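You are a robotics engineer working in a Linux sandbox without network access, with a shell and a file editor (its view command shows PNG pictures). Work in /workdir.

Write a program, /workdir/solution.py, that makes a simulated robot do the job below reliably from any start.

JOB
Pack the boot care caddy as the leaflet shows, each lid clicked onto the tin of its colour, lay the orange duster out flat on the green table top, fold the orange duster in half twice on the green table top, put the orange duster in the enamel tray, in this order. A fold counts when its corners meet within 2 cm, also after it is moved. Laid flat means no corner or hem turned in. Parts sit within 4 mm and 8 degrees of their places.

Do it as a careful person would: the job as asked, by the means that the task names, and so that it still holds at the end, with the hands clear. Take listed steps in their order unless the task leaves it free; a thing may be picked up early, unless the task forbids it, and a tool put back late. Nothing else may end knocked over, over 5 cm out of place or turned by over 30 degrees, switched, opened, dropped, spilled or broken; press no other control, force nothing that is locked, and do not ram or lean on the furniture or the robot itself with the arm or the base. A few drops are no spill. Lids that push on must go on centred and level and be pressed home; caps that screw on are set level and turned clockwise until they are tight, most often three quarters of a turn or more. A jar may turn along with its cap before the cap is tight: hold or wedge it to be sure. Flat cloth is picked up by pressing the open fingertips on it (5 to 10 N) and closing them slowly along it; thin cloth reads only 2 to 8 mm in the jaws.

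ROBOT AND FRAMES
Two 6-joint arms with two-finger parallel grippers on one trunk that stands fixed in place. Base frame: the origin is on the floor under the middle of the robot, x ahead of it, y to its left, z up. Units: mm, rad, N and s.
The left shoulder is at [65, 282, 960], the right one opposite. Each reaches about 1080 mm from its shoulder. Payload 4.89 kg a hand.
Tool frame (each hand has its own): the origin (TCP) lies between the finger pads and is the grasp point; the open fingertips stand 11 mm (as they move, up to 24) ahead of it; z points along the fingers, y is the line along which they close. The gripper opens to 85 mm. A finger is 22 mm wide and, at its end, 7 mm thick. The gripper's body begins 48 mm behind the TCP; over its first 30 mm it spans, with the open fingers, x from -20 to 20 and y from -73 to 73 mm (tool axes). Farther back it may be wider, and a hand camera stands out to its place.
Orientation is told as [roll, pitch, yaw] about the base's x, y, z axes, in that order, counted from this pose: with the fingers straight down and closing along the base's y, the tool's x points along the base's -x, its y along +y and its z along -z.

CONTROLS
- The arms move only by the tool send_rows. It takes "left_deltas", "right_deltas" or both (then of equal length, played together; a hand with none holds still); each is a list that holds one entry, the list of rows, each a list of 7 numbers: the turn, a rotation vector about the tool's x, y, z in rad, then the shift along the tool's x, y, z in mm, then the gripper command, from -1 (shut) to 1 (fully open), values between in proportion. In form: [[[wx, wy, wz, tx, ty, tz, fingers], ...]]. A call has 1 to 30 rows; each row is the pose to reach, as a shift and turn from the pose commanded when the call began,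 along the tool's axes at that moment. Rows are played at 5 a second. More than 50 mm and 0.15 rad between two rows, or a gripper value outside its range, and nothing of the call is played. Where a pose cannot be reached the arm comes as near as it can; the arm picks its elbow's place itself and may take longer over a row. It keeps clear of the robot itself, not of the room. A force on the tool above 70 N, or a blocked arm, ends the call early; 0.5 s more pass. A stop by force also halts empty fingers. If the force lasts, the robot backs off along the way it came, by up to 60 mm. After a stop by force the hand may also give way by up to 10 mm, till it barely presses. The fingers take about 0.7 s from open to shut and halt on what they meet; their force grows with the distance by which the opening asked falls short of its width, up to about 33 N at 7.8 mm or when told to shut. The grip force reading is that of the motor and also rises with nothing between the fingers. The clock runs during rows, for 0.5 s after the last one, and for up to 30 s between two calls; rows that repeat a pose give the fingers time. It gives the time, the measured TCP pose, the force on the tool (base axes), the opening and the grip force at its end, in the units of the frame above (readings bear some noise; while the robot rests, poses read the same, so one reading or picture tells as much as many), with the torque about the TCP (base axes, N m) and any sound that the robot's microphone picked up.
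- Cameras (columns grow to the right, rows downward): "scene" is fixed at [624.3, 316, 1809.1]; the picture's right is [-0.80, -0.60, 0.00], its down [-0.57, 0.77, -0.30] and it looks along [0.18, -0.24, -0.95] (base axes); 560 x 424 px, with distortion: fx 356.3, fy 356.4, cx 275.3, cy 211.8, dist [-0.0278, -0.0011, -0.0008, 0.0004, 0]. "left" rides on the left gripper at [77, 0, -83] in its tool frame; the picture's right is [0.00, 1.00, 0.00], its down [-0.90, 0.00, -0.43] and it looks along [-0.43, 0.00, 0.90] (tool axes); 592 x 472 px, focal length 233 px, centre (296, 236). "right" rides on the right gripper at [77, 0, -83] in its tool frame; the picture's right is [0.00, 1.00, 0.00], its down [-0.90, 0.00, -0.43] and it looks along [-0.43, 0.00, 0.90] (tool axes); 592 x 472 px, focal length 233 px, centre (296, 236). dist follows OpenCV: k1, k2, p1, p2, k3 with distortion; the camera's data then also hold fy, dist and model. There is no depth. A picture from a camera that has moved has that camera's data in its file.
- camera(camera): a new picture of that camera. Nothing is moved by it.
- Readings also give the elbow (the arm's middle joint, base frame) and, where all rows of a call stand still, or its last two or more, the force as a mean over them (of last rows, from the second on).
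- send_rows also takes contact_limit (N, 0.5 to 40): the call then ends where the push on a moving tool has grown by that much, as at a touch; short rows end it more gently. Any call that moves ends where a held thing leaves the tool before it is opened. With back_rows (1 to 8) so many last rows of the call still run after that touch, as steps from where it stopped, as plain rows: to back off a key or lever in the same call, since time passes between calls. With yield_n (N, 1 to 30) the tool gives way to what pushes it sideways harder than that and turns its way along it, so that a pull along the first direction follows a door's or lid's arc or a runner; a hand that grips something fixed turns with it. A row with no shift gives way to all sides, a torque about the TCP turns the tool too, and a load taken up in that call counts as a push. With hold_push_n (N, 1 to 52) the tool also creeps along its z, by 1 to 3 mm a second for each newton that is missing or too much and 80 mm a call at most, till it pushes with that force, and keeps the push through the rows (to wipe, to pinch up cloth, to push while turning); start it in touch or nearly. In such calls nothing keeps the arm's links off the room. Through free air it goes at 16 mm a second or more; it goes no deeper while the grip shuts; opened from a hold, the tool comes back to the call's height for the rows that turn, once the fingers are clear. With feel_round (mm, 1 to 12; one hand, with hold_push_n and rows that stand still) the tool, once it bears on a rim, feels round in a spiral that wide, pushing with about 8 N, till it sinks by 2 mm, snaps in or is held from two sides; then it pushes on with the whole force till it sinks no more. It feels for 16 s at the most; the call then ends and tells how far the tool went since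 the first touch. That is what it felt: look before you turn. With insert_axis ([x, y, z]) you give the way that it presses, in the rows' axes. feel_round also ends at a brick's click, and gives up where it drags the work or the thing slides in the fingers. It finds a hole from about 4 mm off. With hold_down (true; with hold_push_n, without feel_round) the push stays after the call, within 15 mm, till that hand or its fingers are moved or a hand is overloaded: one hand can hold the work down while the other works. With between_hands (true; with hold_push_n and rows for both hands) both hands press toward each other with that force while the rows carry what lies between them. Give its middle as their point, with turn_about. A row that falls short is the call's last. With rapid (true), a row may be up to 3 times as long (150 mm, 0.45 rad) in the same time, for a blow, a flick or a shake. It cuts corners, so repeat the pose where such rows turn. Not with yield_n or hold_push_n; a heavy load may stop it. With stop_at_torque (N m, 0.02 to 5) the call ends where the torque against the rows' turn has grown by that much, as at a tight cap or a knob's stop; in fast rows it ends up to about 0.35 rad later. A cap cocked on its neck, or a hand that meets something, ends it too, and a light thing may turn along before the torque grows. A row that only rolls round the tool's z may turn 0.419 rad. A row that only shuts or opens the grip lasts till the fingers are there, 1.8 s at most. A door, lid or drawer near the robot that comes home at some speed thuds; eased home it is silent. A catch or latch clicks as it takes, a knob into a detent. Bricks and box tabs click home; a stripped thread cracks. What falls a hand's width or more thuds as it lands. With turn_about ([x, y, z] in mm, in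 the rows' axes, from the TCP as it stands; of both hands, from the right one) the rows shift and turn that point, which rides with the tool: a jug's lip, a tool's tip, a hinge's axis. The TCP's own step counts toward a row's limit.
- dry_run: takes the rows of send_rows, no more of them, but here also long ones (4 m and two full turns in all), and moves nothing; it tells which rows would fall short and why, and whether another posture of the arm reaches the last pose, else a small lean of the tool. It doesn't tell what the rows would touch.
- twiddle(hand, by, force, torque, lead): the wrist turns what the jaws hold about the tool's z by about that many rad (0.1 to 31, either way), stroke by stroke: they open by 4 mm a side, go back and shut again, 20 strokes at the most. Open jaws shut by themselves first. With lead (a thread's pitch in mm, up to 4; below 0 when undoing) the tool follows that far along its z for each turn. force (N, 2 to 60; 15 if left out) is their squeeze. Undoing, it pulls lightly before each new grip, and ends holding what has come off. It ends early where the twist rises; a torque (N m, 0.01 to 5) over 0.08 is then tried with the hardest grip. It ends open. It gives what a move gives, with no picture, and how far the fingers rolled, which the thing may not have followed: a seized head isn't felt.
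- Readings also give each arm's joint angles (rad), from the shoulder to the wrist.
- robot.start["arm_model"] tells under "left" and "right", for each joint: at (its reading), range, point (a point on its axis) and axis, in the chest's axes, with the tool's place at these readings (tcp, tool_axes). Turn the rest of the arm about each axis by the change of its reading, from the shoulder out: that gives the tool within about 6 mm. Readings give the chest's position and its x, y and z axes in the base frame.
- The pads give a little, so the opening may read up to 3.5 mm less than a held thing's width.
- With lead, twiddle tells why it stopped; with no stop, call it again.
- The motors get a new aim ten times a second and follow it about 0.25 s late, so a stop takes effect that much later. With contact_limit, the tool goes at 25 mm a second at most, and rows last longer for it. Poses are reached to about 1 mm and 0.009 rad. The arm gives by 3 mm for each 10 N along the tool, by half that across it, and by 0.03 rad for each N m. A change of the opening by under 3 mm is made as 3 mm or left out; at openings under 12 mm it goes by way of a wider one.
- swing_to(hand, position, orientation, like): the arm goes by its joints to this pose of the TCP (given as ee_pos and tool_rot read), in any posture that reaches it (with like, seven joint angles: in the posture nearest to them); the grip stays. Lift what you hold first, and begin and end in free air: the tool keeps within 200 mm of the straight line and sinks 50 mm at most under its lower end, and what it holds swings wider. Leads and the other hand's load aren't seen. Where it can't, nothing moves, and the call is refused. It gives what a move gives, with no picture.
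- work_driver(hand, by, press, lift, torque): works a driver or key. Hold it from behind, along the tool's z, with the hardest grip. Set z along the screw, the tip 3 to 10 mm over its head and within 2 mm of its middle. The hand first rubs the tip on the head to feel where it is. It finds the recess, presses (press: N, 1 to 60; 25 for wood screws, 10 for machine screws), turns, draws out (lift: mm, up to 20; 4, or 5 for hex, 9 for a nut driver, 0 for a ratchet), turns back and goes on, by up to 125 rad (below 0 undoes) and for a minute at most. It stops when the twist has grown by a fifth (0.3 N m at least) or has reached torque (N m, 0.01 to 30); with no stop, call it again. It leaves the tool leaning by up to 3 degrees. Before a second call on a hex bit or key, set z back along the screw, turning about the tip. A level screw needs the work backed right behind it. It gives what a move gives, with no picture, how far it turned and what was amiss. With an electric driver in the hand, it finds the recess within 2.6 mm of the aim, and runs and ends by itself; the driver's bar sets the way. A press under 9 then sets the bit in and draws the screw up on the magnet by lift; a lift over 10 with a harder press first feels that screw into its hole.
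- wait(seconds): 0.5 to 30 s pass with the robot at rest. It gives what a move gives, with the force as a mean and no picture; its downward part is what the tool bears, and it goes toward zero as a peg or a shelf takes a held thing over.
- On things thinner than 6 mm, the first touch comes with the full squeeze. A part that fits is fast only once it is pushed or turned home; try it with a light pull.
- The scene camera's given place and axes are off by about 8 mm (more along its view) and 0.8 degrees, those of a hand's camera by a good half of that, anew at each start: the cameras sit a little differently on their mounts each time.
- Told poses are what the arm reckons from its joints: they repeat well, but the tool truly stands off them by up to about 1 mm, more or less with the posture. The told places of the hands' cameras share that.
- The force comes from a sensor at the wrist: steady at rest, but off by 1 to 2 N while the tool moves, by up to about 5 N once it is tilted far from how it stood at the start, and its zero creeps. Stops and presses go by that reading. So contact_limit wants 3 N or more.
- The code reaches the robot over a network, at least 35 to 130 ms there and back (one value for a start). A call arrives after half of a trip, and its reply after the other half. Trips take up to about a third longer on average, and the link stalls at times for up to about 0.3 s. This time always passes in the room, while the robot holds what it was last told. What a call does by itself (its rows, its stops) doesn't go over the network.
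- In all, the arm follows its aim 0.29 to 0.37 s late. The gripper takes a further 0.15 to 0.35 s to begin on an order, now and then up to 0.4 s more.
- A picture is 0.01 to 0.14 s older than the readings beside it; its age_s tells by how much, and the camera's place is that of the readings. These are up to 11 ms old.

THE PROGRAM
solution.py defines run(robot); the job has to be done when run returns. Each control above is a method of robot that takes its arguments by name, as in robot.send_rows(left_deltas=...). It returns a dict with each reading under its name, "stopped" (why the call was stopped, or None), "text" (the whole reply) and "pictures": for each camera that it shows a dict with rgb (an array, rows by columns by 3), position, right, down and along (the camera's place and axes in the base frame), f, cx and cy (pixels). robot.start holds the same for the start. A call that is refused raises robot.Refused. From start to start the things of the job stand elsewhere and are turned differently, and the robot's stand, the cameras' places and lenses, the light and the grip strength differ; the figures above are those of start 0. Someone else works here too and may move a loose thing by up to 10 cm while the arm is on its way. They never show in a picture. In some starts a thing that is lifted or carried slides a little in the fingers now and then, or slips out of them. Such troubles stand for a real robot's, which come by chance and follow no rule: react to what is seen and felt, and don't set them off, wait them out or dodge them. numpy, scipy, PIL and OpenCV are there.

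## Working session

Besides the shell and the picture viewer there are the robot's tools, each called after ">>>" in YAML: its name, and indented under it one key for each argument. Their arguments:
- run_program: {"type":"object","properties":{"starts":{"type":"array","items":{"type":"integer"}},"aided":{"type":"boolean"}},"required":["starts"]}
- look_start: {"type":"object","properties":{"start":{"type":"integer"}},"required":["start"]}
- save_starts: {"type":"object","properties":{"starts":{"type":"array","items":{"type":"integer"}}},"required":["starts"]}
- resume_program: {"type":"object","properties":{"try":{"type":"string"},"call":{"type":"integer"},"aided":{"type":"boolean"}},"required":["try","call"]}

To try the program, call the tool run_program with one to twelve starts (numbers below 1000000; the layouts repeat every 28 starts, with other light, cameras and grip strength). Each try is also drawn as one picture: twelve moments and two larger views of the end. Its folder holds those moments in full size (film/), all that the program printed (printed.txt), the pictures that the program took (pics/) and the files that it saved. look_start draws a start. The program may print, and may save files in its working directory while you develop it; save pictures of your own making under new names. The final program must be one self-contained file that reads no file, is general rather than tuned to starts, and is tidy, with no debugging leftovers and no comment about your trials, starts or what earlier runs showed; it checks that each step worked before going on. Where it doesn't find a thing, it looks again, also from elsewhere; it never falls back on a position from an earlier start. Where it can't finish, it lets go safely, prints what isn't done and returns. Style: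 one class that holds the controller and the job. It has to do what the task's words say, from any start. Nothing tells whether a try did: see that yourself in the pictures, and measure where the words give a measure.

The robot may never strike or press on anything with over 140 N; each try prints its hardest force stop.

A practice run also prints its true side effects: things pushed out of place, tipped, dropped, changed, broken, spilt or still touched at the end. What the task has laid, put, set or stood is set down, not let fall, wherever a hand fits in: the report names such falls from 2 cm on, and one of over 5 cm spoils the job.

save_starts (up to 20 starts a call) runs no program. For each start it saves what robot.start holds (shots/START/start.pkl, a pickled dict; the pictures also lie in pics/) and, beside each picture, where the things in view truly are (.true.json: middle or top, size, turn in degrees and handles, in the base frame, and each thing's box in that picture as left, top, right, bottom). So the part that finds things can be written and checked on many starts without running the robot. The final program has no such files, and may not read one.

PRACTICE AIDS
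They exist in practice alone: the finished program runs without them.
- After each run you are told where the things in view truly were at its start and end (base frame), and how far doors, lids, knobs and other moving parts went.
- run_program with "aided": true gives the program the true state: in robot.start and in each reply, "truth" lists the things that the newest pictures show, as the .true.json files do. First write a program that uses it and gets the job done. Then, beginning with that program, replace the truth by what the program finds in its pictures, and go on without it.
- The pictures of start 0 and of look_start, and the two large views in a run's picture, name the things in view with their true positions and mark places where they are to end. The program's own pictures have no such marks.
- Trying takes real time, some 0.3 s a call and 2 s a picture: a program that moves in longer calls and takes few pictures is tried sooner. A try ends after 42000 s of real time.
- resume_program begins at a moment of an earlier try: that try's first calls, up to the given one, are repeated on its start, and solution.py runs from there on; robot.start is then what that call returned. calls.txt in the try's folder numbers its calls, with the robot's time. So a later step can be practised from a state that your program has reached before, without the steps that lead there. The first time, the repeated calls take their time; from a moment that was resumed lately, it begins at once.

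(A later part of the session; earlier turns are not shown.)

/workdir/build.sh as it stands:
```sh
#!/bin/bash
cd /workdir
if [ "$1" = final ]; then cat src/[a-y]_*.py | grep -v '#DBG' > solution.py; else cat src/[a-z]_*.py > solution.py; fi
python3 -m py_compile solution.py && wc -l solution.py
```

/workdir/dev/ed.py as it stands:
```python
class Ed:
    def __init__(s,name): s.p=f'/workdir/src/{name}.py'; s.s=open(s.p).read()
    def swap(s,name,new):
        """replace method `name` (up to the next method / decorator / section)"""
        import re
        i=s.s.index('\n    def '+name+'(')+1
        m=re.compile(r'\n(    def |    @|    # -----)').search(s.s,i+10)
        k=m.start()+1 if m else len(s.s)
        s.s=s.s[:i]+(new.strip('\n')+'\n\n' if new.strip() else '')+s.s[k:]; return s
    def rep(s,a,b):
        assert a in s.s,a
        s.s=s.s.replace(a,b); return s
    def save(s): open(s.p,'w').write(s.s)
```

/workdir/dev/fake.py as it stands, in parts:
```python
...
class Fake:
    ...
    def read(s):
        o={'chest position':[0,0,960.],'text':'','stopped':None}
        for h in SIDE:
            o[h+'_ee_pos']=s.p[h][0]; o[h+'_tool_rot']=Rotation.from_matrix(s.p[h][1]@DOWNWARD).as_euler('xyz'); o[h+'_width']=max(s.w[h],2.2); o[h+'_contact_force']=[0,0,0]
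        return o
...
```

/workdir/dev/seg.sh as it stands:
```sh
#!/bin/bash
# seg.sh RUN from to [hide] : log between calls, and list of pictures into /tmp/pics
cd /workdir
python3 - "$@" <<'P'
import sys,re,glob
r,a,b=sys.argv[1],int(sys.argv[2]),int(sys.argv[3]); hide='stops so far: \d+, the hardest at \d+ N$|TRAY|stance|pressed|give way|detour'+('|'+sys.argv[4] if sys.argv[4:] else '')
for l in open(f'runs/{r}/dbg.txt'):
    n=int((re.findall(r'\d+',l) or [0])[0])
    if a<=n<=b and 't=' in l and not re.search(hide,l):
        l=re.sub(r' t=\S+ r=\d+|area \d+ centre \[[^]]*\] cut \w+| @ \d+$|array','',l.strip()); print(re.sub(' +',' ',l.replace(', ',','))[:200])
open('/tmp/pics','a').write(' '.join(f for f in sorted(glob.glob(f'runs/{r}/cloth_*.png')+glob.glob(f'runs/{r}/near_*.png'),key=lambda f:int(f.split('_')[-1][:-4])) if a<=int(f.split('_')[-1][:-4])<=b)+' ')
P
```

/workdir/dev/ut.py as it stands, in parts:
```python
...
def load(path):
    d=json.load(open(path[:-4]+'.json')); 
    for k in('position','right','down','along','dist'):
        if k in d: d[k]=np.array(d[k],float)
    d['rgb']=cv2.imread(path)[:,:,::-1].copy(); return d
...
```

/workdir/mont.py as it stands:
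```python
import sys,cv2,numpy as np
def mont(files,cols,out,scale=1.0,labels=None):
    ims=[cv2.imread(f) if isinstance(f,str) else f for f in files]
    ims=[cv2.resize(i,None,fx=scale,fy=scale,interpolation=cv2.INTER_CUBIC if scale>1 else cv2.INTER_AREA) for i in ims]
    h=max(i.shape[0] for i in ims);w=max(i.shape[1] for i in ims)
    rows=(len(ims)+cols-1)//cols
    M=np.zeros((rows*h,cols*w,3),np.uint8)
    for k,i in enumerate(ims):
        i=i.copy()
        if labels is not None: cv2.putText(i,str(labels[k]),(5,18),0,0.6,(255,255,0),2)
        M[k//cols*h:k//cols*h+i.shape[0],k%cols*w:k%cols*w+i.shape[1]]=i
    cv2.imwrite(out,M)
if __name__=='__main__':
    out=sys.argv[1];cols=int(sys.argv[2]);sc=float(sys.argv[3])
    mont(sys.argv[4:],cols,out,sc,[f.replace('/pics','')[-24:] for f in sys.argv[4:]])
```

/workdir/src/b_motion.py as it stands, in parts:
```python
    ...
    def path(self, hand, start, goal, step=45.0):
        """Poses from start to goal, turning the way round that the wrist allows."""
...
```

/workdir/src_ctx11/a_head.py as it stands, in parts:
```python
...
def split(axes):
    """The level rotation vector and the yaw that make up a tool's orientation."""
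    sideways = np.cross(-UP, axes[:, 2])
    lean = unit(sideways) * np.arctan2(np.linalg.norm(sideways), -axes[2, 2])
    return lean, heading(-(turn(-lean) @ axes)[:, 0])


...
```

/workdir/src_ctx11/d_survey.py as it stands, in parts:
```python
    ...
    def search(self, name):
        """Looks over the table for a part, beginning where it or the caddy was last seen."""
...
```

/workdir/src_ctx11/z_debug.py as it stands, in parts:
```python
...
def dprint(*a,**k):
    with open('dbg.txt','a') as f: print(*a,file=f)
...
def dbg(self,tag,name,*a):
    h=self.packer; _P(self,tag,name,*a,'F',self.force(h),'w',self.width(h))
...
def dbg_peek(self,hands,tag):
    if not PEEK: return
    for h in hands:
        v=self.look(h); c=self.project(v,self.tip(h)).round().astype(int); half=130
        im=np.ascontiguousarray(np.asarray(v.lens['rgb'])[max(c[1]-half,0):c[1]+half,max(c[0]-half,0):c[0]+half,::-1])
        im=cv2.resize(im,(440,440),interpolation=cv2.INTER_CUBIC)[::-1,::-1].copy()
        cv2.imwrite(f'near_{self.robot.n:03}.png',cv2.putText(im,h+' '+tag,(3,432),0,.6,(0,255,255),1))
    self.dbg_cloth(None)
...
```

```bash
cd /workdir; rm -f /tmp/pics; dev/seg.sh 070_start225 0 400 'side|site|glided' 2>/dev/null; python3 mont.py v/a.png 6 0.6 $(cat /tmp/pics)
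```

```text
2 CLOTH open 0.98 top 753.0 [[894,136,742],[600,136,743],[596,-154,741],[891,-150,741]]
2 frame -0.7 302 297 area 97.0 fill 0.971 blunt [2.2 3.3 1.3 0.6] [ 89. 101. 88. 104.] 390
2 ROUND done 1 open 0.98 top 13.0 pairs [286. 290. 294. 295. 408. 416.]
2 present 299.41578886689376 [-32.7 0.6] 0.49999999999999434
12 CLOTH open 0.97 top 753.0 [[862,138,741],[571,138,730],[568,-154,727],[859,-149,741]]
12 present 299.41578886689376 [-0.6 -1. ] 0.0
12 clasp {'left': ([584.9,129.6]),'right': ([ 584.1,-138.9])} {'left': 1.25,'right': 1.25} 44
17 CLOTH None open 0.98 top 753.0 [[862,138,741],[568,136,735],[564,-153,737],[859,-149,741]]
23 CLOTH None open 0.98 top 753.0 [[862,138,741],[569,135,735],[564,-153,737],[859,-149,741]]
26 CLOTH None open 0.98 top 753.0 [[862,138,741],[571,140,748],[564,-153,750],[859,-149,741]]
27 clasped left tip [585.5 129.7 742. ] F [ 3.4 -0.6 4.7] w 1.9 | right tip [ 584.1 -139.3 742.5] F [-0.5 -0.9 2.8] w 1.5 |
31 CLOTH open 0.6 top 824.0 [[620,138,741],[716,140,820],[711,-153,824],[623,-150,742]]
32 CLOTH open 0.6 top 824.0 [[620,138,741],[716,140,820],[711,-153,824],[623,-150,742]]
32 shifts [([58.5, 2.5]),([66.8,-4.4])]
35 CLOTH None open 0.49 top 767.0 [[619,138,741],[628,139,763],[632,-153,767],[622,-150,742]]
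41 CLOTH open 0.49 top 755.0 [[619,138,741],[626,140,746],[626,-155,743],[622,-151,742]]
41 frame 0.3 149 309 area 49.1 fill 0.958 blunt [3.6 3.5 4.6 2.9] [91. 83. 87. 92.] 396
41 ROUND done 2 open 0.49 top 15.0 pairs [ 6. 9. 289. 291. 293. 295.]
51 CLOTH open 0.51 top 754.0 [[599,-78,741],[598,-72,745],[894,-79,743],[891,-83,742]]
51 frame -1.2 307 150 area 49.3 fill 0.966 blunt [1.5 2.5 5.2 2.9] [93. 93. 81. 90.] 317
51 ROUND done 2 open 0.51 top 14.0 pairs [ 5. 7. 292. 293. 295. 296.]
51 present 300.8682084222371 [-35.2 0.2] 0.9999999999999887
61 CLOTH open 0.51 top 752.0 [[571,-81,728],[568,-75,733],[862,-76,743],[860,-80,742]]
61 present 300.8682084222371 [-1.6 0.1] 0.0
61 clasp {'left': ([584.7, 51.6]),'right': ([584.3,-64.5])} {'left': 1.25,'right': 1.25} 44
66 CLOTH None open 0.51 top 754.0 [[566,-81,736],[566,-75,742],[862,-76,743],[860,-80,742]]
72 CLOTH None open 0.51 top 752.0 [[567,-81,735],[566,-75,742],[862,-76,743],[860,-80,742]]
75 CLOTH None open 0.51 top 752.0 [[568,-81,747],[568,-75,752],[862,-76,743],[860,-80,742]]
76 clasped left tip [585.1 51.8 742.4] F [ 4.1 -0.3 6.4] w 2.3 | right tip [584.5 -64.1 743.1] F [-0.4 -0.6 4.1] w 2.7 |
80 CLOTH open 0.31 top 824.0 [[714,-82,821],[715,-76,821],[623,-82,741],[625,-83,743]]
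81 CLOTH open 0.31 top 824.0 [[714,-82,821],[715,-76,821],[623,-82,741],[625,-83,743]]
81 shifts [([46. ,-6.4]),([62.6,-7.2])]
84 CLOTH None open 0.26 top 771.0 [[631,-84,763],[630,-78,764],[623,-84,741],[624,-84,743]]
90 CLOTH open 0.26 top 756.0 [[624,-86,744],[626,-81,749],[623,-84,741],[624,-84,743]]
90 frame 5.8 150 156 area 25.1 fill 0.966 blunt [2.3 5. 3.5 2.9] [93. 86. 90. 88.] 326
90 ROUND done 3 open 0.26 top 16.0 pairs [2. 2. 4. 7. 7. 9.]
93 present 149.19915292139376 [-55.9 -0.4] -6.000000000000009
103 CLOTH open 0.26 top 756.0 [[571,-78,724],[566,-74,733],[575,-76,715],[572,-76,719]]
103 present 149.19915292139376 [-2.2 0.1] 0.0
104 clasp {'right': ([581.8,-61. ])} {'right': 1.25} 44
108 CLOTH None open 0.26 top 756.0 [[564,-76,733],[564,-74,741],[563,-73,729],[564,-73,731]]
113 CLOTH None open 0.27 top 756.0 [[561,-77,736],[563,-74,744],[561,-74,733],[561,-74,735]]
115 CLOTH None open 0.26 top 756.0 [[569,-89,748],[572,-86,753],[569,-88,745],[568,-87,747]]
116 clasped right tip [583. -61.2 744. ] F [0.5 0.2 7.8] w 4.6 |
116 stow [44.8 43.6] 0.02058436792354712
119 CLOTH None open 0.08 top 989.0 [[811,-285,988],[811,-284,985],[810,-287,988],[809,-285,989]]
121 CLOTH None open 0.24 top 793.0 [[669,-421,793],[671,-418,793],[670,-421,791],[668,-420,792]]
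126 CLOTH open 0.27 top 760.0 [[662,-428,748],[667,-425,753],[661,-434,745],[659,-432,746]]
126 frame 8.3 152 156 area 25.3 fill 0.957 blunt [3.3 2.7 2.7 7.2] [87. 87. 86. 92.] -4
126 ROUND done 4 open 0.27 top 20.0 pairs [ 3. 5. 7. 8. 13. 13.]
126 DONE 4
```

View /workdir/v/a.png

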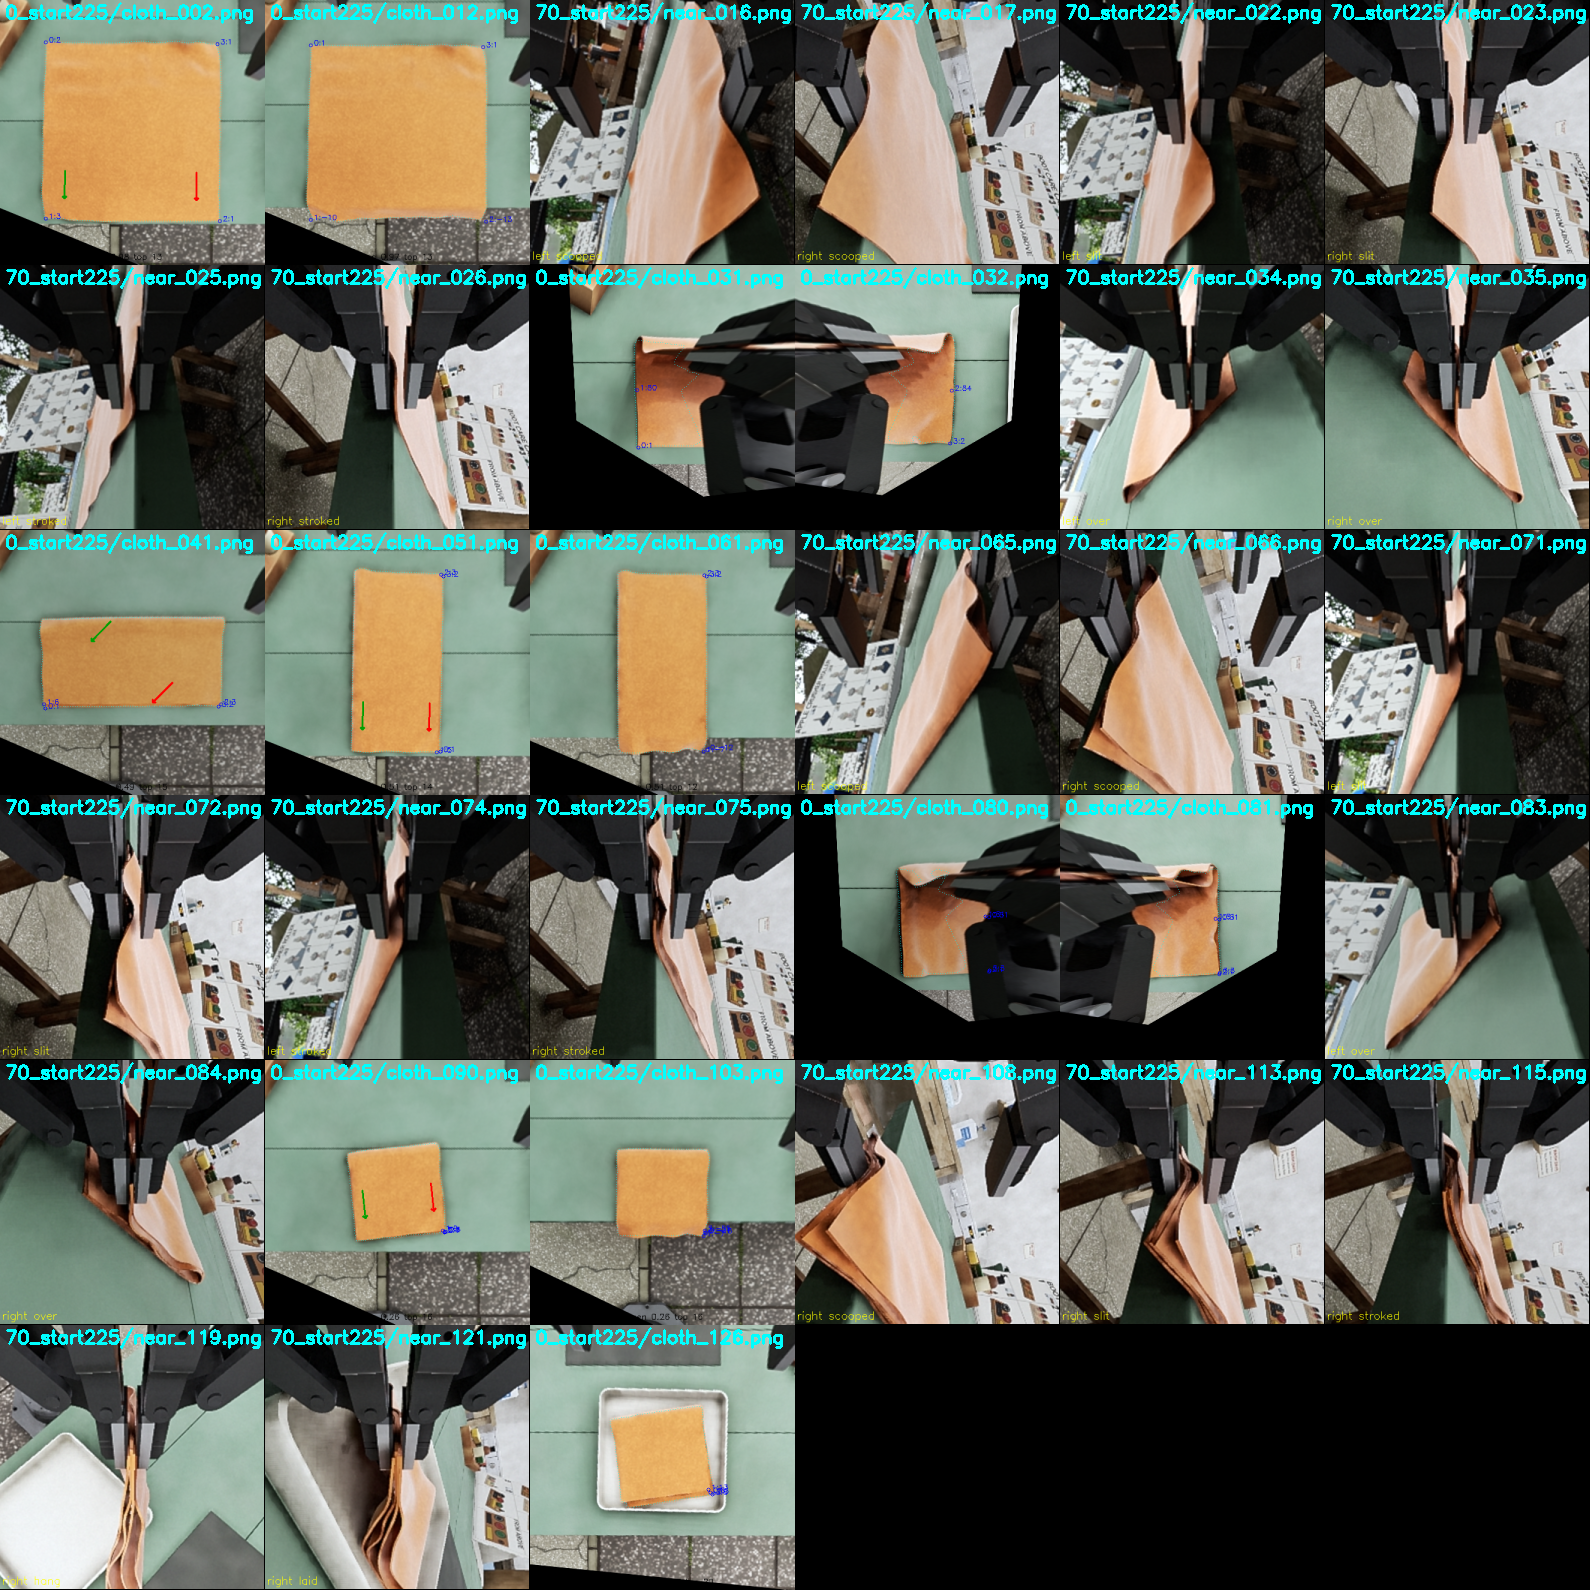

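```bash
cd /workdir && ls runs | tail -4 && cat src/c_vision.py
```

```text
068_start250
068_start251
069_start225
070_start225
    # ---------------------------------------------------------------- pictures

    def prepare(self, camera, picture):
        """Turns a picture into a view, with its colours measured against the green of the table."""
        rgb = cv2.GaussianBlur(np.asarray(picture["rgb"], np.float32), (0, 0), 0.7) + 8
        sample = rgb[::3, ::3].reshape(-1, 3)
        red, blue = (np.log(sample[:, k] / sample[:, 1]) for k in (0, 2))
        green = (red + blue < -0.2) & (red < -0.06) & (blue < 0.03) & (sample[:, 1] > 50)
        if green.sum() > 300:
            self.table_colour[camera] = np.median(sample[green], 0)
        image = (rgb / self.table_colour.get(camera, (120, 150, 125))).astype(np.float32)
        log = np.log(image)
        view = SimpleNamespace(
            camera=camera, image=image, lens=picture,
            tone=np.dstack([log[..., 0] - log[..., 1], log[..., 2] - log[..., 1], log[..., 1]]),
            slopes=[cv2.Sobel(image, cv2.CV_32F, 1 - k, k, scale=1 / 8) for k in (0, 1)],
            hands={hand: (*self.pose(hand), self.width(hand)) for hand in SIDE})
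        self.aim(view)
        return view

    def camera_pose(self, view, mount):
        axes = np.array([view.lens[key] for key in ("right", "down", "along")], float).T
        return np.array(view.lens["position"], float) + axes @ mount[:3], axes @ turn(mount[3:])

    def aim(self, view):
        """Places a view's camera by what is known of its mount, and masks its own gripper."""
        view.eye, view.axes = self.camera_pose(view, self.mount.get(view.camera, np.zeros(6)))
        hidden = np.zeros(view.image.shape[:2], np.uint8)
        if view.camera in SIDE:
            position, axes, width = view.hands[view.camera]
            for hull in hand_hulls(width):
                pixels = self.project(view, position + hull @ axes.T)
                cv2.fillConvexPoly(hidden, cv2.convexHull(pixels.round().astype(np.int32)), 1)
            margin = 9 if view.camera in self.calibrated else 25
            hidden = cv2.dilate(hidden, cv2.getStructuringElement(cv2.MORPH_ELLIPSE, (margin, margin)))
        hidden[:2] = hidden[-2:] = hidden[:, :2] = hidden[:, -2:] = 1
        view.free = 1 - hidden.astype(np.float32)

    def project(self, view, points, camera=None):
        eye, axes = camera or (view.eye, view.axes)
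        local = (points - eye) @ axes
        depth = np.maximum(local[..., 2], 5)
        x, y = np.clip(local[..., 0] / depth, -9, 9), np.clip(local[..., 1] / depth, -9, 9)
        lens = view.lens
        if "dist" in lens:
            k1, k2, p1, p2, k3 = lens["dist"]
            r = np.minimum(x * x + y * y, 2)
            gain = 1 + r * (k1 + r * (k2 + r * k3))
            x, y = (x * gain + 2 * p1 * x * y + p2 * (r + 2 * x * x),
                    y * gain + 2 * p2 * x * y + p1 * (r + 2 * y * y))
        return np.stack([lens["cx"] + lens["f"] * x, lens["cy"] + lens.get("fy", lens["f"]) * y], -1) - 0.5

    @staticmethod
    def sample(image, pixels):
        grid = pixels.reshape(-1, pixels.shape[-2], 2).astype(np.float32)
        values = cv2.remap(image, grid, None, cv2.INTER_LINEAR)
        return values.reshape(pixels.shape[:-1] + image.shape[2:])

    @staticmethod
    def grid(centre, reach, step):
        """Level places around a centre, indexed by x and then y."""
        offsets = np.arange(-int(reach / step), int(reach / step) + 1) * step
        return np.stack(np.meshgrid(centre[0] + offsets, centre[1] + offsets, indexing="ij"), -1)

    def plan_view(self, view, places, z, image=None):
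        """What a view shows at these places on the level z, and where it shows anything."""
        pixels = self.project(view, np.dstack([places, np.full(places.shape[:2], z)]))
        return self.sample(view.tone if image is None else image, pixels), self.sample(view.free, pixels) > 0.99

    @staticmethod
    def likeness(tone, colour):
        """From 0 to 1, how well tones fit a named colour."""
        red, blue, light = tone[..., 0], tone[..., 1], tone[..., 2]
        tests = {
            "table": lambda: ramp(red, 0.11, 0.05) * ramp(red, -0.25, -0.15) * ramp(abs(blue), 0.16, 0.09),
            "green": lambda: ramp(red, 0.07, 0.0),
            "red": lambda: ramp(red, 0.22, 0.3) * ramp(blue, -0.06, 0.03),
            "black": lambda: (ramp(red, 0.04, 0.09) * ramp(blue, 0.03, 0.08) * ramp(red - blue, 0.2, 0.1)
                              * ramp(light, 0.15, 0.0)),
            "yellow": lambda: ramp(red, 0.08, 0.14) * ramp(red, 0.5, 0.4) * ramp(light, -0.15, 0.0)
                              * ramp(red - blue + 0.5 * light, 0.2, 0.28) * ramp(red - blue, 0.06, 0.12),
            "pale": lambda: ramp(red, 0.04, 0.09) * ramp(red, 0.42, 0.32) * ramp(light, 0.02, 0.12),
            "orange": lambda: ramp(red, 0.25, 0.38) * ramp(blue, 0.08, -0.02),
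            "cloth": lambda: (ramp(red - blue + 0.3 * np.minimum(light, 0), 0.3, 0.44) * ramp(red, 0.1, 0.2)
                              * ramp(blue, 0.03, -0.07)),
            "brown": lambda: ramp(red, 0.3, 0.45) * ramp(light, 0.1, -0.1),
            "white": lambda: ramp(red, 0.05, 0.1) * ramp(blue, -0.02, 0.05) * ramp(light, -0.05, 0.1)}
        return tests[colour]()

    # ---------------------------------------------------------------- fitting shapes to edges

    def in_sight(self, view, points, others):
        """Which points lie in the picture, with neither the gripper nor one of the others before them."""
        shown = self.sample(view.free, self.project(view, points)) > 0.99
        rays = points + unit(view.eye - points) * np.arange(4, 100, 4)[:, None, None]
        for name, (position, axes) in others.items():
            shown &= distance_to(shape_of(name), (rays - position) @ axes).min(0) > 1.5
        return shown

    def contrast(self, view, pixels, normals, signs):
        """Strength of the picture's edge across the normals."""
        slope = sum(self.sample(view.slopes[k], pixels) * normals[:, k, None] for k in (0, 1))
        return np.where(signs == 0, np.linalg.norm(slope, axis=-1), 1.7 * signs * slope[..., 2])

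    def fit(self, view, name, pose, freedoms, others=None, slight=()):
        """Fits a thing's pose to a view. A freedom is a shift and turn, searched that far either way;
        the slight ones are only refined."""
        position, axes = pose
        searched, freedoms = len(freedoms), np.array([*freedoms, *slight], float)
        for reach in (None, None, 3.0, 2.0, 2.0):
            local, tangents, signs = outline(name, (view.eye - position) @ axes)
            shown = self.in_sight(view, position + local @ axes.T, others or {})
            if shown.sum() < (35 if name == CADDY else 14):
                return None
            local, tangents, signs = local[shown], tangents[shown], signs[shown]
            arms = local @ axes.T
            pixels = self.project(view, position + arms)
            along = unit(self.project(view, position + arms + tangents @ axes.T) - pixels)
            normals = np.stack([-along[:, 1], along[:, 0]], 1)
            motions = np.array([freedom[:3] + np.cross(freedom[3:], arms) for freedom in freedoms])
            if reach is None:
                trials = np.array(list(itertools.product(np.linspace(-1, 1, 9), repeat=searched)))
                moved = self.project(view, position + arms + np.tensordot(trials, motions[:searched], 1))
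                merit = np.sqrt(ramp(self.contrast(view, moved, normals, signs), 0.02, 0.3)).mean(1)
                change = trials[np.argmax(merit - 0.004 * (trials ** 2).sum(1))] @ freedoms[:searched]
                freedoms = freedoms / 2.5
            else:
                steps = np.arange(-reach - 0.5, reach + 0.75, 0.5)
                profile = self.contrast(view, pixels + steps[:, None, None] * normals, normals, signs)
                peak = (profile[1:-1] >= profile[:-2]) & (profile[1:-1] > profile[2:])
                best = 1 + np.argmax(peak * profile[1:-1] * np.exp(-(steps[1:-1, None] / reach) ** 2), 0)
                before, top, after = (profile[best + k, np.arange(len(best))] for k in (-1, 0, 1))
                offsets = steps[best] + np.clip(0.25 * (after - before) / (2 * top - before - after + 1e-9), -1, 1)
                trust = ramp(top, 0.025, 0.12) * peak.any(0)
                rates = np.sum((self.project(view, position + arms + motions) - pixels) * normals, -1).T
                amounts = np.zeros(len(freedoms))
                for _ in range(6):
                    weights = trust / (1 + ((offsets - rates @ amounts) / 0.6) ** 2)
                    amounts = np.linalg.solve(rates.T * weights @ rates + 0.02 * np.eye(len(amounts)),
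                                              rates.T * weights @ offsets)
                change = amounts @ freedoms
            position, axes = position + change[:3], turn(change[3:]) @ axes
        errors = abs(offsets - rates @ amounts)
        agree = ramp(top, 0.025, 0.06) * peak.any(0) * ramp(errors, 1.6, 0.8)
        return SimpleNamespace(pose=(position, axes), support=agree.mean(), shown=shown.mean(), view=view,
                               local=local, normals=normals, pixels=pixels + offsets[:, None] * normals,
                               trust=trust, error=np.mean(np.minimum(errors, 2) * trust + 1 - trust))

    @staticmethod
    def level_freedoms(shape, reach):
        half_x, half_y, _ = SIZE[shape]
        freedoms = [(reach, 0, 0, 0, 0, 0), (0, reach, 0, 0, 0, 0)]
        return freedoms + [(0, 0, 0, 0, 0, reach / half_x)] * (half_x != half_y)

    def colour_match(self, view, name, pose, others):
        """How well the colours where a thing is thought to be are its own."""
        colour, shape = name.split()
        eye = (view.eye - pose[0]) @ pose[1]
        if shape == "caddy":
            patches = [("orange", stretch((-120, -12, 26), (120, -12, 26), 20)[0])]
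        elif shape == "lid":
            patches = [(colour, np.concatenate([circle(radius, 12, 12)[0] for radius in (6, 12, 25)]))]
        elif shape == "tin":
            patches = [(colour.replace("green", "pale"), np.concatenate([circle(r, 34, 12)[0] for r in (7, 16)]))]
        elif shape == "brush":
            patches = [(colour, np.concatenate([side[0] for side in rectangle(42, 7, 34, 7)]))]
        else:
            near = [spin(heading(eye) + angle)[:, 0] for angle in np.linspace(-0.8, 0.8, 7)]
            patches = [("black", circle(5, 75, 8)[0]), ("brown", 12.5 * np.array(near) + 54 * UP)]
        matches = []
        for colour, local in patches:
            points = pose[0] + local @ pose[1].T
            shown = self.in_sight(view, points, others)
            tones = self.sample(view.tone, self.project(view, points))
            matches.append(self.likeness(tones, colour)[shown].mean() if shown.any() else 0)
        return min(matches)

    # ---------------------------------------------------------------- finding things

    @staticmethod
    def peaks(score, floor, count, spacing):
        spots = np.argwhere((score == ndimage.maximum_filter(score, spacing)) & (score > floor))
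        return sorted(map(tuple, spots), key=lambda spot: -score[spot])[:count]

    def guess_rings(self, view, shape, centre, reach):
        """Likely places of the white ring of a lid or the bright rim of a tin."""
        radius, step = {"lid": 19.0, "tin": 23.7}[shape], 1.5
        places = self.grid(centre, reach, step)
        blue, shown = self.plan_view(view, places, TABLE + SIZE[shape][2], np.ascontiguousarray(view.image[..., 2]))
        blue[~shown] = np.nan
        ridges = []
        for out in circle(1, 0, 20)[0]:
            inner, ring, outer = (np.roll(blue, tuple(np.round(-out[:2] * (radius + k) / step).astype(int)), (0, 1))
                                  for k in (-4.5, 0, 4.5))
            ridges.append(np.nan_to_num(ramp(ring - np.maximum(inner, outer), 0, 0.15), nan=0.25))
        score = cv2.GaussianBlur(np.mean(ridges, 0), (0, 0), 0.6)
        return [(score[spot], at(places[spot], TABLE), 0.0) for spot in self.peaks(score, 0.4, 8, 21)]

    def guess_blocks(self, view, name, centre, reach):
        """Likely places and headings of a thing whose top is all of one colour."""
        colour, shape = name.split()
        half_x, half_y, height = SIZE[shape]
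        step, border = (5, 25) if half_x > 50 else (3, 12)
        places = self.grid(centre, reach, step)
        tone, shown = self.plan_view(view, places, TABLE + height)
        inside = self.likeness(tone, {"wooden": "orange", "green": "pale"}.get(colour, colour))
        around = self.likeness(tone, "table") / 2 + (1 - inside) / 2
        inside, around = (np.where(shown, layer, 0.35).astype(np.float32) for layer in (inside, around))
        offsets = self.grid((0, 0), np.hypot(half_x, half_y) + border, step)
        offsets = np.dstack([offsets, np.full(offsets.shape[:2], height / 2)])
        yaws, scores = np.arange(0, np.pi, np.pi / (1 if half_x == half_y else 24)), []
        for yaw in yaws:
            beyond = distance_to(shape, offsets @ spin(yaw))
            core, rim = beyond < 0, (beyond > 2) & (beyond < border)
            scores.append(cv2.filter2D(inside, -1, core / core.sum()) * cv2.filter2D(around, -1, rim / rim.sum()))
        score, best = np.max(scores, 0), np.argmax(scores, 0)
        return [(score[spot], at(places[spot], TABLE), yaws[best[spot]]) for spot in self.peaks(score, 0.28, 4, 11)]

    def guess_bottles(self, view, centre, reach):
        """Likely places of the bottle: a small black cap over a brown shoulder."""
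        places = self.grid(centre, reach, 2)
        cap, shoulder, body = (self.plan_view(view, places, TABLE + z)[0] for z in (70, 52, 25))
        black, brown = self.likeness(cap, "black"), self.likeness(shoulder, "brown")
        score = ((cv2.blur(black, (7, 7)) - 0.7 * cv2.blur(black, (19, 19))) * np.sqrt(abs(cv2.blur(brown, (13, 13))))
                 * (1 - cv2.blur(self.likeness(body, "table"), (9, 9))))
        return [(score[spot], at(places[spot], TABLE), 0.0) for spot in self.peaks(score, 0.04, 5, 11)]

    def detect(self, view, names, centre, reach):
        """Looks in a view for these things standing on the table; gives the fit of each one found."""
        found, rings = {}, {}
        for name in sorted(names, key=lambda name: ("caddy", "lid", "tin", "brush", "bottle").index(shape_of(name))):
            shape = shape_of(name)
            others = {other: pose for other, pose in self.things.items() if other not in names}
            others.update({other: fit.pose for other, fit in found.items()})
            if shape == "bottle":
                guesses = self.guess_bottles(view, centre, reach)
            elif shape in ("caddy", "brush") or name == "green tin":
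                guesses = self.guess_blocks(view, name, centre, reach)
            else:
                guesses = rings[shape] = rings.get(shape) or self.guess_rings(view, shape, centre, reach)
            best = 0.55
            for (_, place, yaw), flip in itertools.product(guesses, (0, np.pi) if shape == "caddy" else (0,)):
                pose = (place, spin(yaw + flip))
                if not self.on_table(place, -10):
                    continue
                if shape != "caddy" and (self.colour_match(view, name, pose, others) < 0.1 * (shape != "bottle") or any(
                        distance_to(shape_of(other), (place + 6 * UP - position) @ axes) < 5
                        for other, (position, axes) in others.items())):
                    continue
                freedoms = self.level_freedoms(shape, {"caddy": 16, "brush": 10, "bottle": 8}.get(shape, 4))
                fit = self.fit(view, name, pose, freedoms, others)
                if fit:
                    match = self.colour_match(view, name, fit.pose, others)
                    fit.merit = fit.support * min(1, match + 0.3) * min(1, fit.shown + 0.5)
                    if match > 0.35 and fit.merit > best:
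                        best, found[name] = fit.merit, fit
        return found
```

```bash
cd /workdir && cat src/d_survey.py
```

```text
    # ---------------------------------------------------------------- looking round

    def look(self, camera):
        return self.prepare(camera, self.robot.camera(camera=camera)["pictures"][camera])

    def look_at(self, hand, target, distance, twist=0.0, opening=None):
        """Takes a picture of a place from above, with the hand twisted so far from the arm's heading."""
        bearing = self.posture(hand, (target, tool_axes(0)))[1]
        outward = spin(bearing)[:, 1]
        for lean in np.radians(np.arange(0, 60, 4)):
            axes = turn(-lean * outward) @ tool_axes(bearing + twist)
            pose = target - axes @ (distance * np.array([-0.17, 0, 0.985]) + LENS), axes
            pose = raised(pose, max(TABLE + 135 - pose[0][2], 0))
            if self.reaches(hand, pose, 5):
                break
        while self.table and self.room(pose, 85, {}) < 25:
            pose = pose[0] - 10 * self.table.axes[:, 1], pose[1]
        self.travel(hand, pose, TABLE + 135, opening=opening, settle=2)
        return self.look(hand)

    def bare_table(self, views, places):
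        """Where any of the views shows the green of the table."""
        bare = np.zeros(places.shape[:2], bool)
        for view in views:
            tone, shown = self.plan_view(view, places, TABLE)
            green = shown & (self.likeness(tone, "table") > 0.8)
            bare |= ndimage.binary_opening(green, iterations=2)
        return bare

    def map_table(self, views):
        """Finds the table top as a rectangle, its second axis pointing to the back, where the caddy stands."""
        places = self.grid((700, 0), 900, 5)
        labels, count = ndimage.label(ndimage.binary_closing(self.bare_table(views, places), iterations=2))
        if not count:
            return
        spots = places[labels == 1 + np.argmax(np.bincount(labels.ravel())[1:])]
        _, (first, second), degrees = cv2.minAreaRect(spots.astype(np.float32))
        axes = spin(np.radians(degrees + 90 * (second > first)))
        middle = np.median(spots, 0)
        behind = self.things[CADDY][0][:2] - middle if CADDY in self.things else middle
        axes = axes @ spin(np.pi * (behind @ axes[:2, 1] < 0))
        low, high = np.percentile(spots @ axes[:2, :2], (0.05, 99.95), axis=0)
        if CADDY in self.things:
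            low[1] = np.percentile(spots @ axes[:2, 1], 0.7)
            high[1] = low[1] + TABLE_DEPTH
        self.table = SimpleNamespace(axes=axes, low=low, high=high, back=high[1])

    def on_table(self, place, margin=0):
        if self.table is None:
            return True
        local = (place @ self.table.axes)[:2]
        return bool(np.all(local > self.table.low - margin) and np.all(local < self.table.high + margin))

    def calibrate(self, hand, sightings):
        """Finds how a hand's camera sits on its mount from things that it saw from several sides."""
        groups = []
        for name, fit in sightings:
            group = next((g for g in groups if g[0] == name and np.linalg.norm(g[1][0].pose[0] - fit.pose[0]) < 22
                          and (name != CADDY or g[1][0].pose[1][:, 0] @ fit.pose[1][:, 0] > 0.99)), None)
            if group:
                group[1].append(fit)
            else:
                groups.append((name, [fit]))

        def misfit(values):
            errors = [values[:3] / 20, values[3:6] / 0.04]
            for (name, fits), (dx, dy, yaw) in zip(groups, values[6:].reshape(-1, 3)):
                errors.append([0.01 * yaw])
                for fit in fits:
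                    axes = spin(yaw) @ fits[0].pose[1] if name == CADDY else fit.pose[1]
                    points = fits[0].pose[0] + (dx, dy, 0) + fit.local @ axes.T
                    pixels = self.project(fit.view, points, self.camera_pose(fit.view, values[:6]))
                    errors.append(fit.trust * np.sum((pixels - fit.pixels) * fit.normals, 1))
            return np.concatenate(errors)

        start = np.concatenate([self.mount.get(hand, np.zeros(6)), np.zeros(3 * len(groups))])
        for scale in (2.0, 0.4):
            start = least_squares(misfit, start, loss="cauchy", f_scale=scale, x_scale="jac", max_nfev=15).x
        self.mount[hand] = start[:6]

    def find_caddy(self, views):
        """Goes to look at the likeliest places of the caddy until it is seen well."""
        guesses = [guess for view in views for guess in self.guess_blocks(view, CADDY, (700, 0), 700)
                   if self.on_table(guess[1])]
        places = [guess[1] for guess in sorted(guesses, key=lambda guess: -guess[0])]
        tried = []
        for place in places[:6] + self.table_spots():
            if any(np.linalg.norm(place - other) < 90 for other in tried):
                continue
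            tried.append(place)
            hand = "left" if place[1] > 0 else "right"
            view = self.look_at(hand, place, 290, opening=85)
            fits = []
            for depth in (0, -7, 7, -14, 14, -21, 21):
                self.mount[hand] = np.array([0, 0, depth, 0, 0, 0], float)
                self.aim(view)
                fits += [(fit, self.mount[hand]) for fit in self.detect(view, [CADDY], place, 300).values()]
                if fits and fits[-1][0].merit > 0.9:
                    break
            fit, self.mount[hand] = max(fits, key=lambda pair: pair[0].merit, default=(None, np.zeros(6)))
            self.aim(view)
            if fit and fit.merit > 0.68:
                self.things[CADDY] = fit.pose
                return view
        return None

    def table_spots(self):
        """Places from which the table within the arms' reach can be searched."""
        spots = [at((x, y), TABLE) for y in range(-600, 700, 200) for x in range(350, 1000, 200)]
        return [spot for spot in spots if self.on_table(spot, 30)]

    def survey(self):
        """Finds the table, the caddy and its parts, and calibrates the camera of the hand that packs."""
        views = [self.prepare(camera, picture) for camera, picture in self.state["pictures"].items()]
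        self.map_table(views)
        first = self.find_caddy(views)
        if first is None:
            return False
        hand = self.packer = "left" if self.things[CADDY][0][1] > 0 else "right"
        self.park(OTHER[hand])
        views.append(first)
        self.map_table(views)
        along, backward = self.table.axes[:, 0], self.table.axes[:, 1]
        caddy = self.things[CADDY][0]
        front = caddy + backward * (self.table.low[1] + 150 - caddy @ backward)
        inward = along * np.sign((self.table.low[0] + self.table.high[0]) / 2 - caddy @ along)
        for shift, twist in ((0, 1.4), (230, 0.0), (100, -1.4)):
            views.append(self.look_at(hand, front + shift * inward, 270, twist))
        self.map_table(views)
        own = [view for view in views if view.camera == hand]
        for _ in range(2):
            sightings = []
            for view in own:
                self.aim(view)
                sightings += self.detect(view, [CADDY, *SEATS], front + 100 * inward + 80 * backward, 400).items()
            self.calibrate(hand, [(name, fit) for name, fit in sightings
                                  if shape_of(name) in ("caddy", "lid", "tin") and fit.merit > 0.65])
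        for name, fit in sorted(sightings, key=lambda sighting: sighting[1].merit * sighting[1].shown):
            self.things[name] = fit.pose
        for name in SEATS:
            if name not in self.things:
                self.search(name)
        return True

    def update(self, view, centre, reach, wanted):
        """Brings the places of the loose parts up to date from a view; tells whether it shows the wanted one."""
        found = self.detect(view, [name for name in SEATS if name not in self.packed], centre, reach)
        for name, fit in found.items():
            if fit.shown > 0.7 if name == wanted else fit.shown > 0.9 and fit.merit > 0.75:
                self.things[name] = fit.pose
        return wanted in found and found[wanted].shown > 0.7

    def search(self, name):
        """Looks over the table for a part, beginning where it or the caddy was last seen."""
        last = self.things.pop(name, self.things[CADDY])[0]
        spots = sorted(self.table_spots(), key=lambda spot: np.linalg.norm(spot - last))
        for spot in [at(last, TABLE)] + spots[:8]:
            if self.update(self.look_at(self.packer, spot, 270, opening=85), spot, 300, name):
                return True
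        return False
```

```bash
cd /workdir && python3 - <<'P'
import glob,re,os
tot=0
for d in sorted(glob.glob('runs/*')):
    f=d+'/dbg.txt' if os.path.exists(d+'/dbg.txt') else d+'/printed.txt'
    if not os.path.exists(f): continue
    L=open(f).read().split('\n')
    if not any('TOOK' in l for l in L): continue
    tot+=1; took=None; out=[]
    for i,l in enumerate(L):
        if 'ROUND' in l or 'CLOTH' in l or 'TRAY' in l: break
        if 'TOOK' in l: took=l
        if 'left the tool' in l and took:
            n=re.findall(r'\d+',l)[0]; out.append(f"{' '.join(took.split('TOOK ')[1].split()[:4])} +{int(n)-int(took.split()[0])}@{n} "+re.search(r'row \d+',l)[0])
    if out: print(d[5:],out, 'packed' if any(('TRAY' in l or 'SITS oil' in l) for l in L) else 'FAIL')
print(tot)
P
```

```text
008_start126 ['green tin pitch 0 +1@47 row 4'] packed
044_start197 ['black lid pitch 15 +1@57 row 6'] packed
058_start215 ['red tin pitch 5 +1@29 row 5', 'oil bottle pitch 15 +1@155 row 6'] packed
068_start224 ['red tin pitch 5 +1@29 row 14'] FAIL
068_start225 ['oil bottle pitch 0 +1@152 row 5'] packed
068_start226 ['oil bottle pitch 0 +1@139 row 6'] FAIL
068_start228 ['oil bottle pitch 0 +1@139 row 5'] packed
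068_start231 ['black tin pitch 0 +1@15 row 4', 'black brush pitch 0 +1@118 row 10'] FAIL
54
```

```bash
cd /workdir && for r in 224:29 231:118 226:139; do s=${r%:*}; c=${r#*:}; ls runs/068_start$s/pics | grep png | awk -F_ -v c=$c '$1+0>=c' | head -3 | tr '\n' ' '; echo; done; python3 - <<'P'
import pickle,sys,glob,subprocess
sys.path.insert(0,'.')
for s,c,n in ((224,29,'red tin'),(231,118,'black brush'),(226,139,'oil bottle')):
    L=pickle.load(open(f'runs/068_start{s}/log.pkl','rb'))
    e=[e for e in L if e['call']>c][0]
    for k,v in e['truth'].items():
        if k not in e['packed'] and (v.get('tilt',0)>3 or k=='wooden caddy' or k.endswith('tin')): print(s,e['call'],k,v.get('centre'),v.get('yaw'),v.get('tilt'))
P
```

```text
029_left.png 031_left.png 039_left.png 
118_left.png 124_left.png 136_left.png 
144_left.png 147_left.png 153_left.png 
224 31 wooden caddy [956.0, 351.0, 753.0] -92.0 0
224 31 red tin [951.0, 351.0, 783.0] -38.0 0
224 31 green tin [745.0, 407.0, 757.0] 74.0 0
231 120 wooden caddy [924.0, 197.0, 753.0] -88.0 0
231 120 black brush [899.0, 177.0, 785.0] 89.0 55
226 141 wooden caddy [942.0, 282.0, 753.0] 109.0 0
226 141 oil bottle [750.0, 156.0, 754.0] 144.0 90
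```

```bash
cd /workdir && cat > /tmp/e3.py <<'EOF'
import sys; sys.path.insert(0,'dev')
from ed import Ed
e=Ed('f_cloth')
e.rep("44, 5 + 2 * layers","44, 4 + 3 * layers")
e.rep("for opening in (48, 32, 18, slit):","for opening in (48, 34, 20, slit):")
e.rep("        self.dbg_peek(toes, 'slit')  #DBG\n","")
e.rep("{hand: 0.5}, 20, 4)","{hand: 0.5}, 16, 4)")
e.save()
Ed('z_debug').rep("BUDGET=1100","BUDGET=1200").rep("print(traceback.format_exc()[-700:])","print(traceback.format_exc()[-60:]); dprint(traceback.format_exc())").save()
EOF
python3 /tmp/e3.py && ./build.sh
```

```text
2226 solution.py
```

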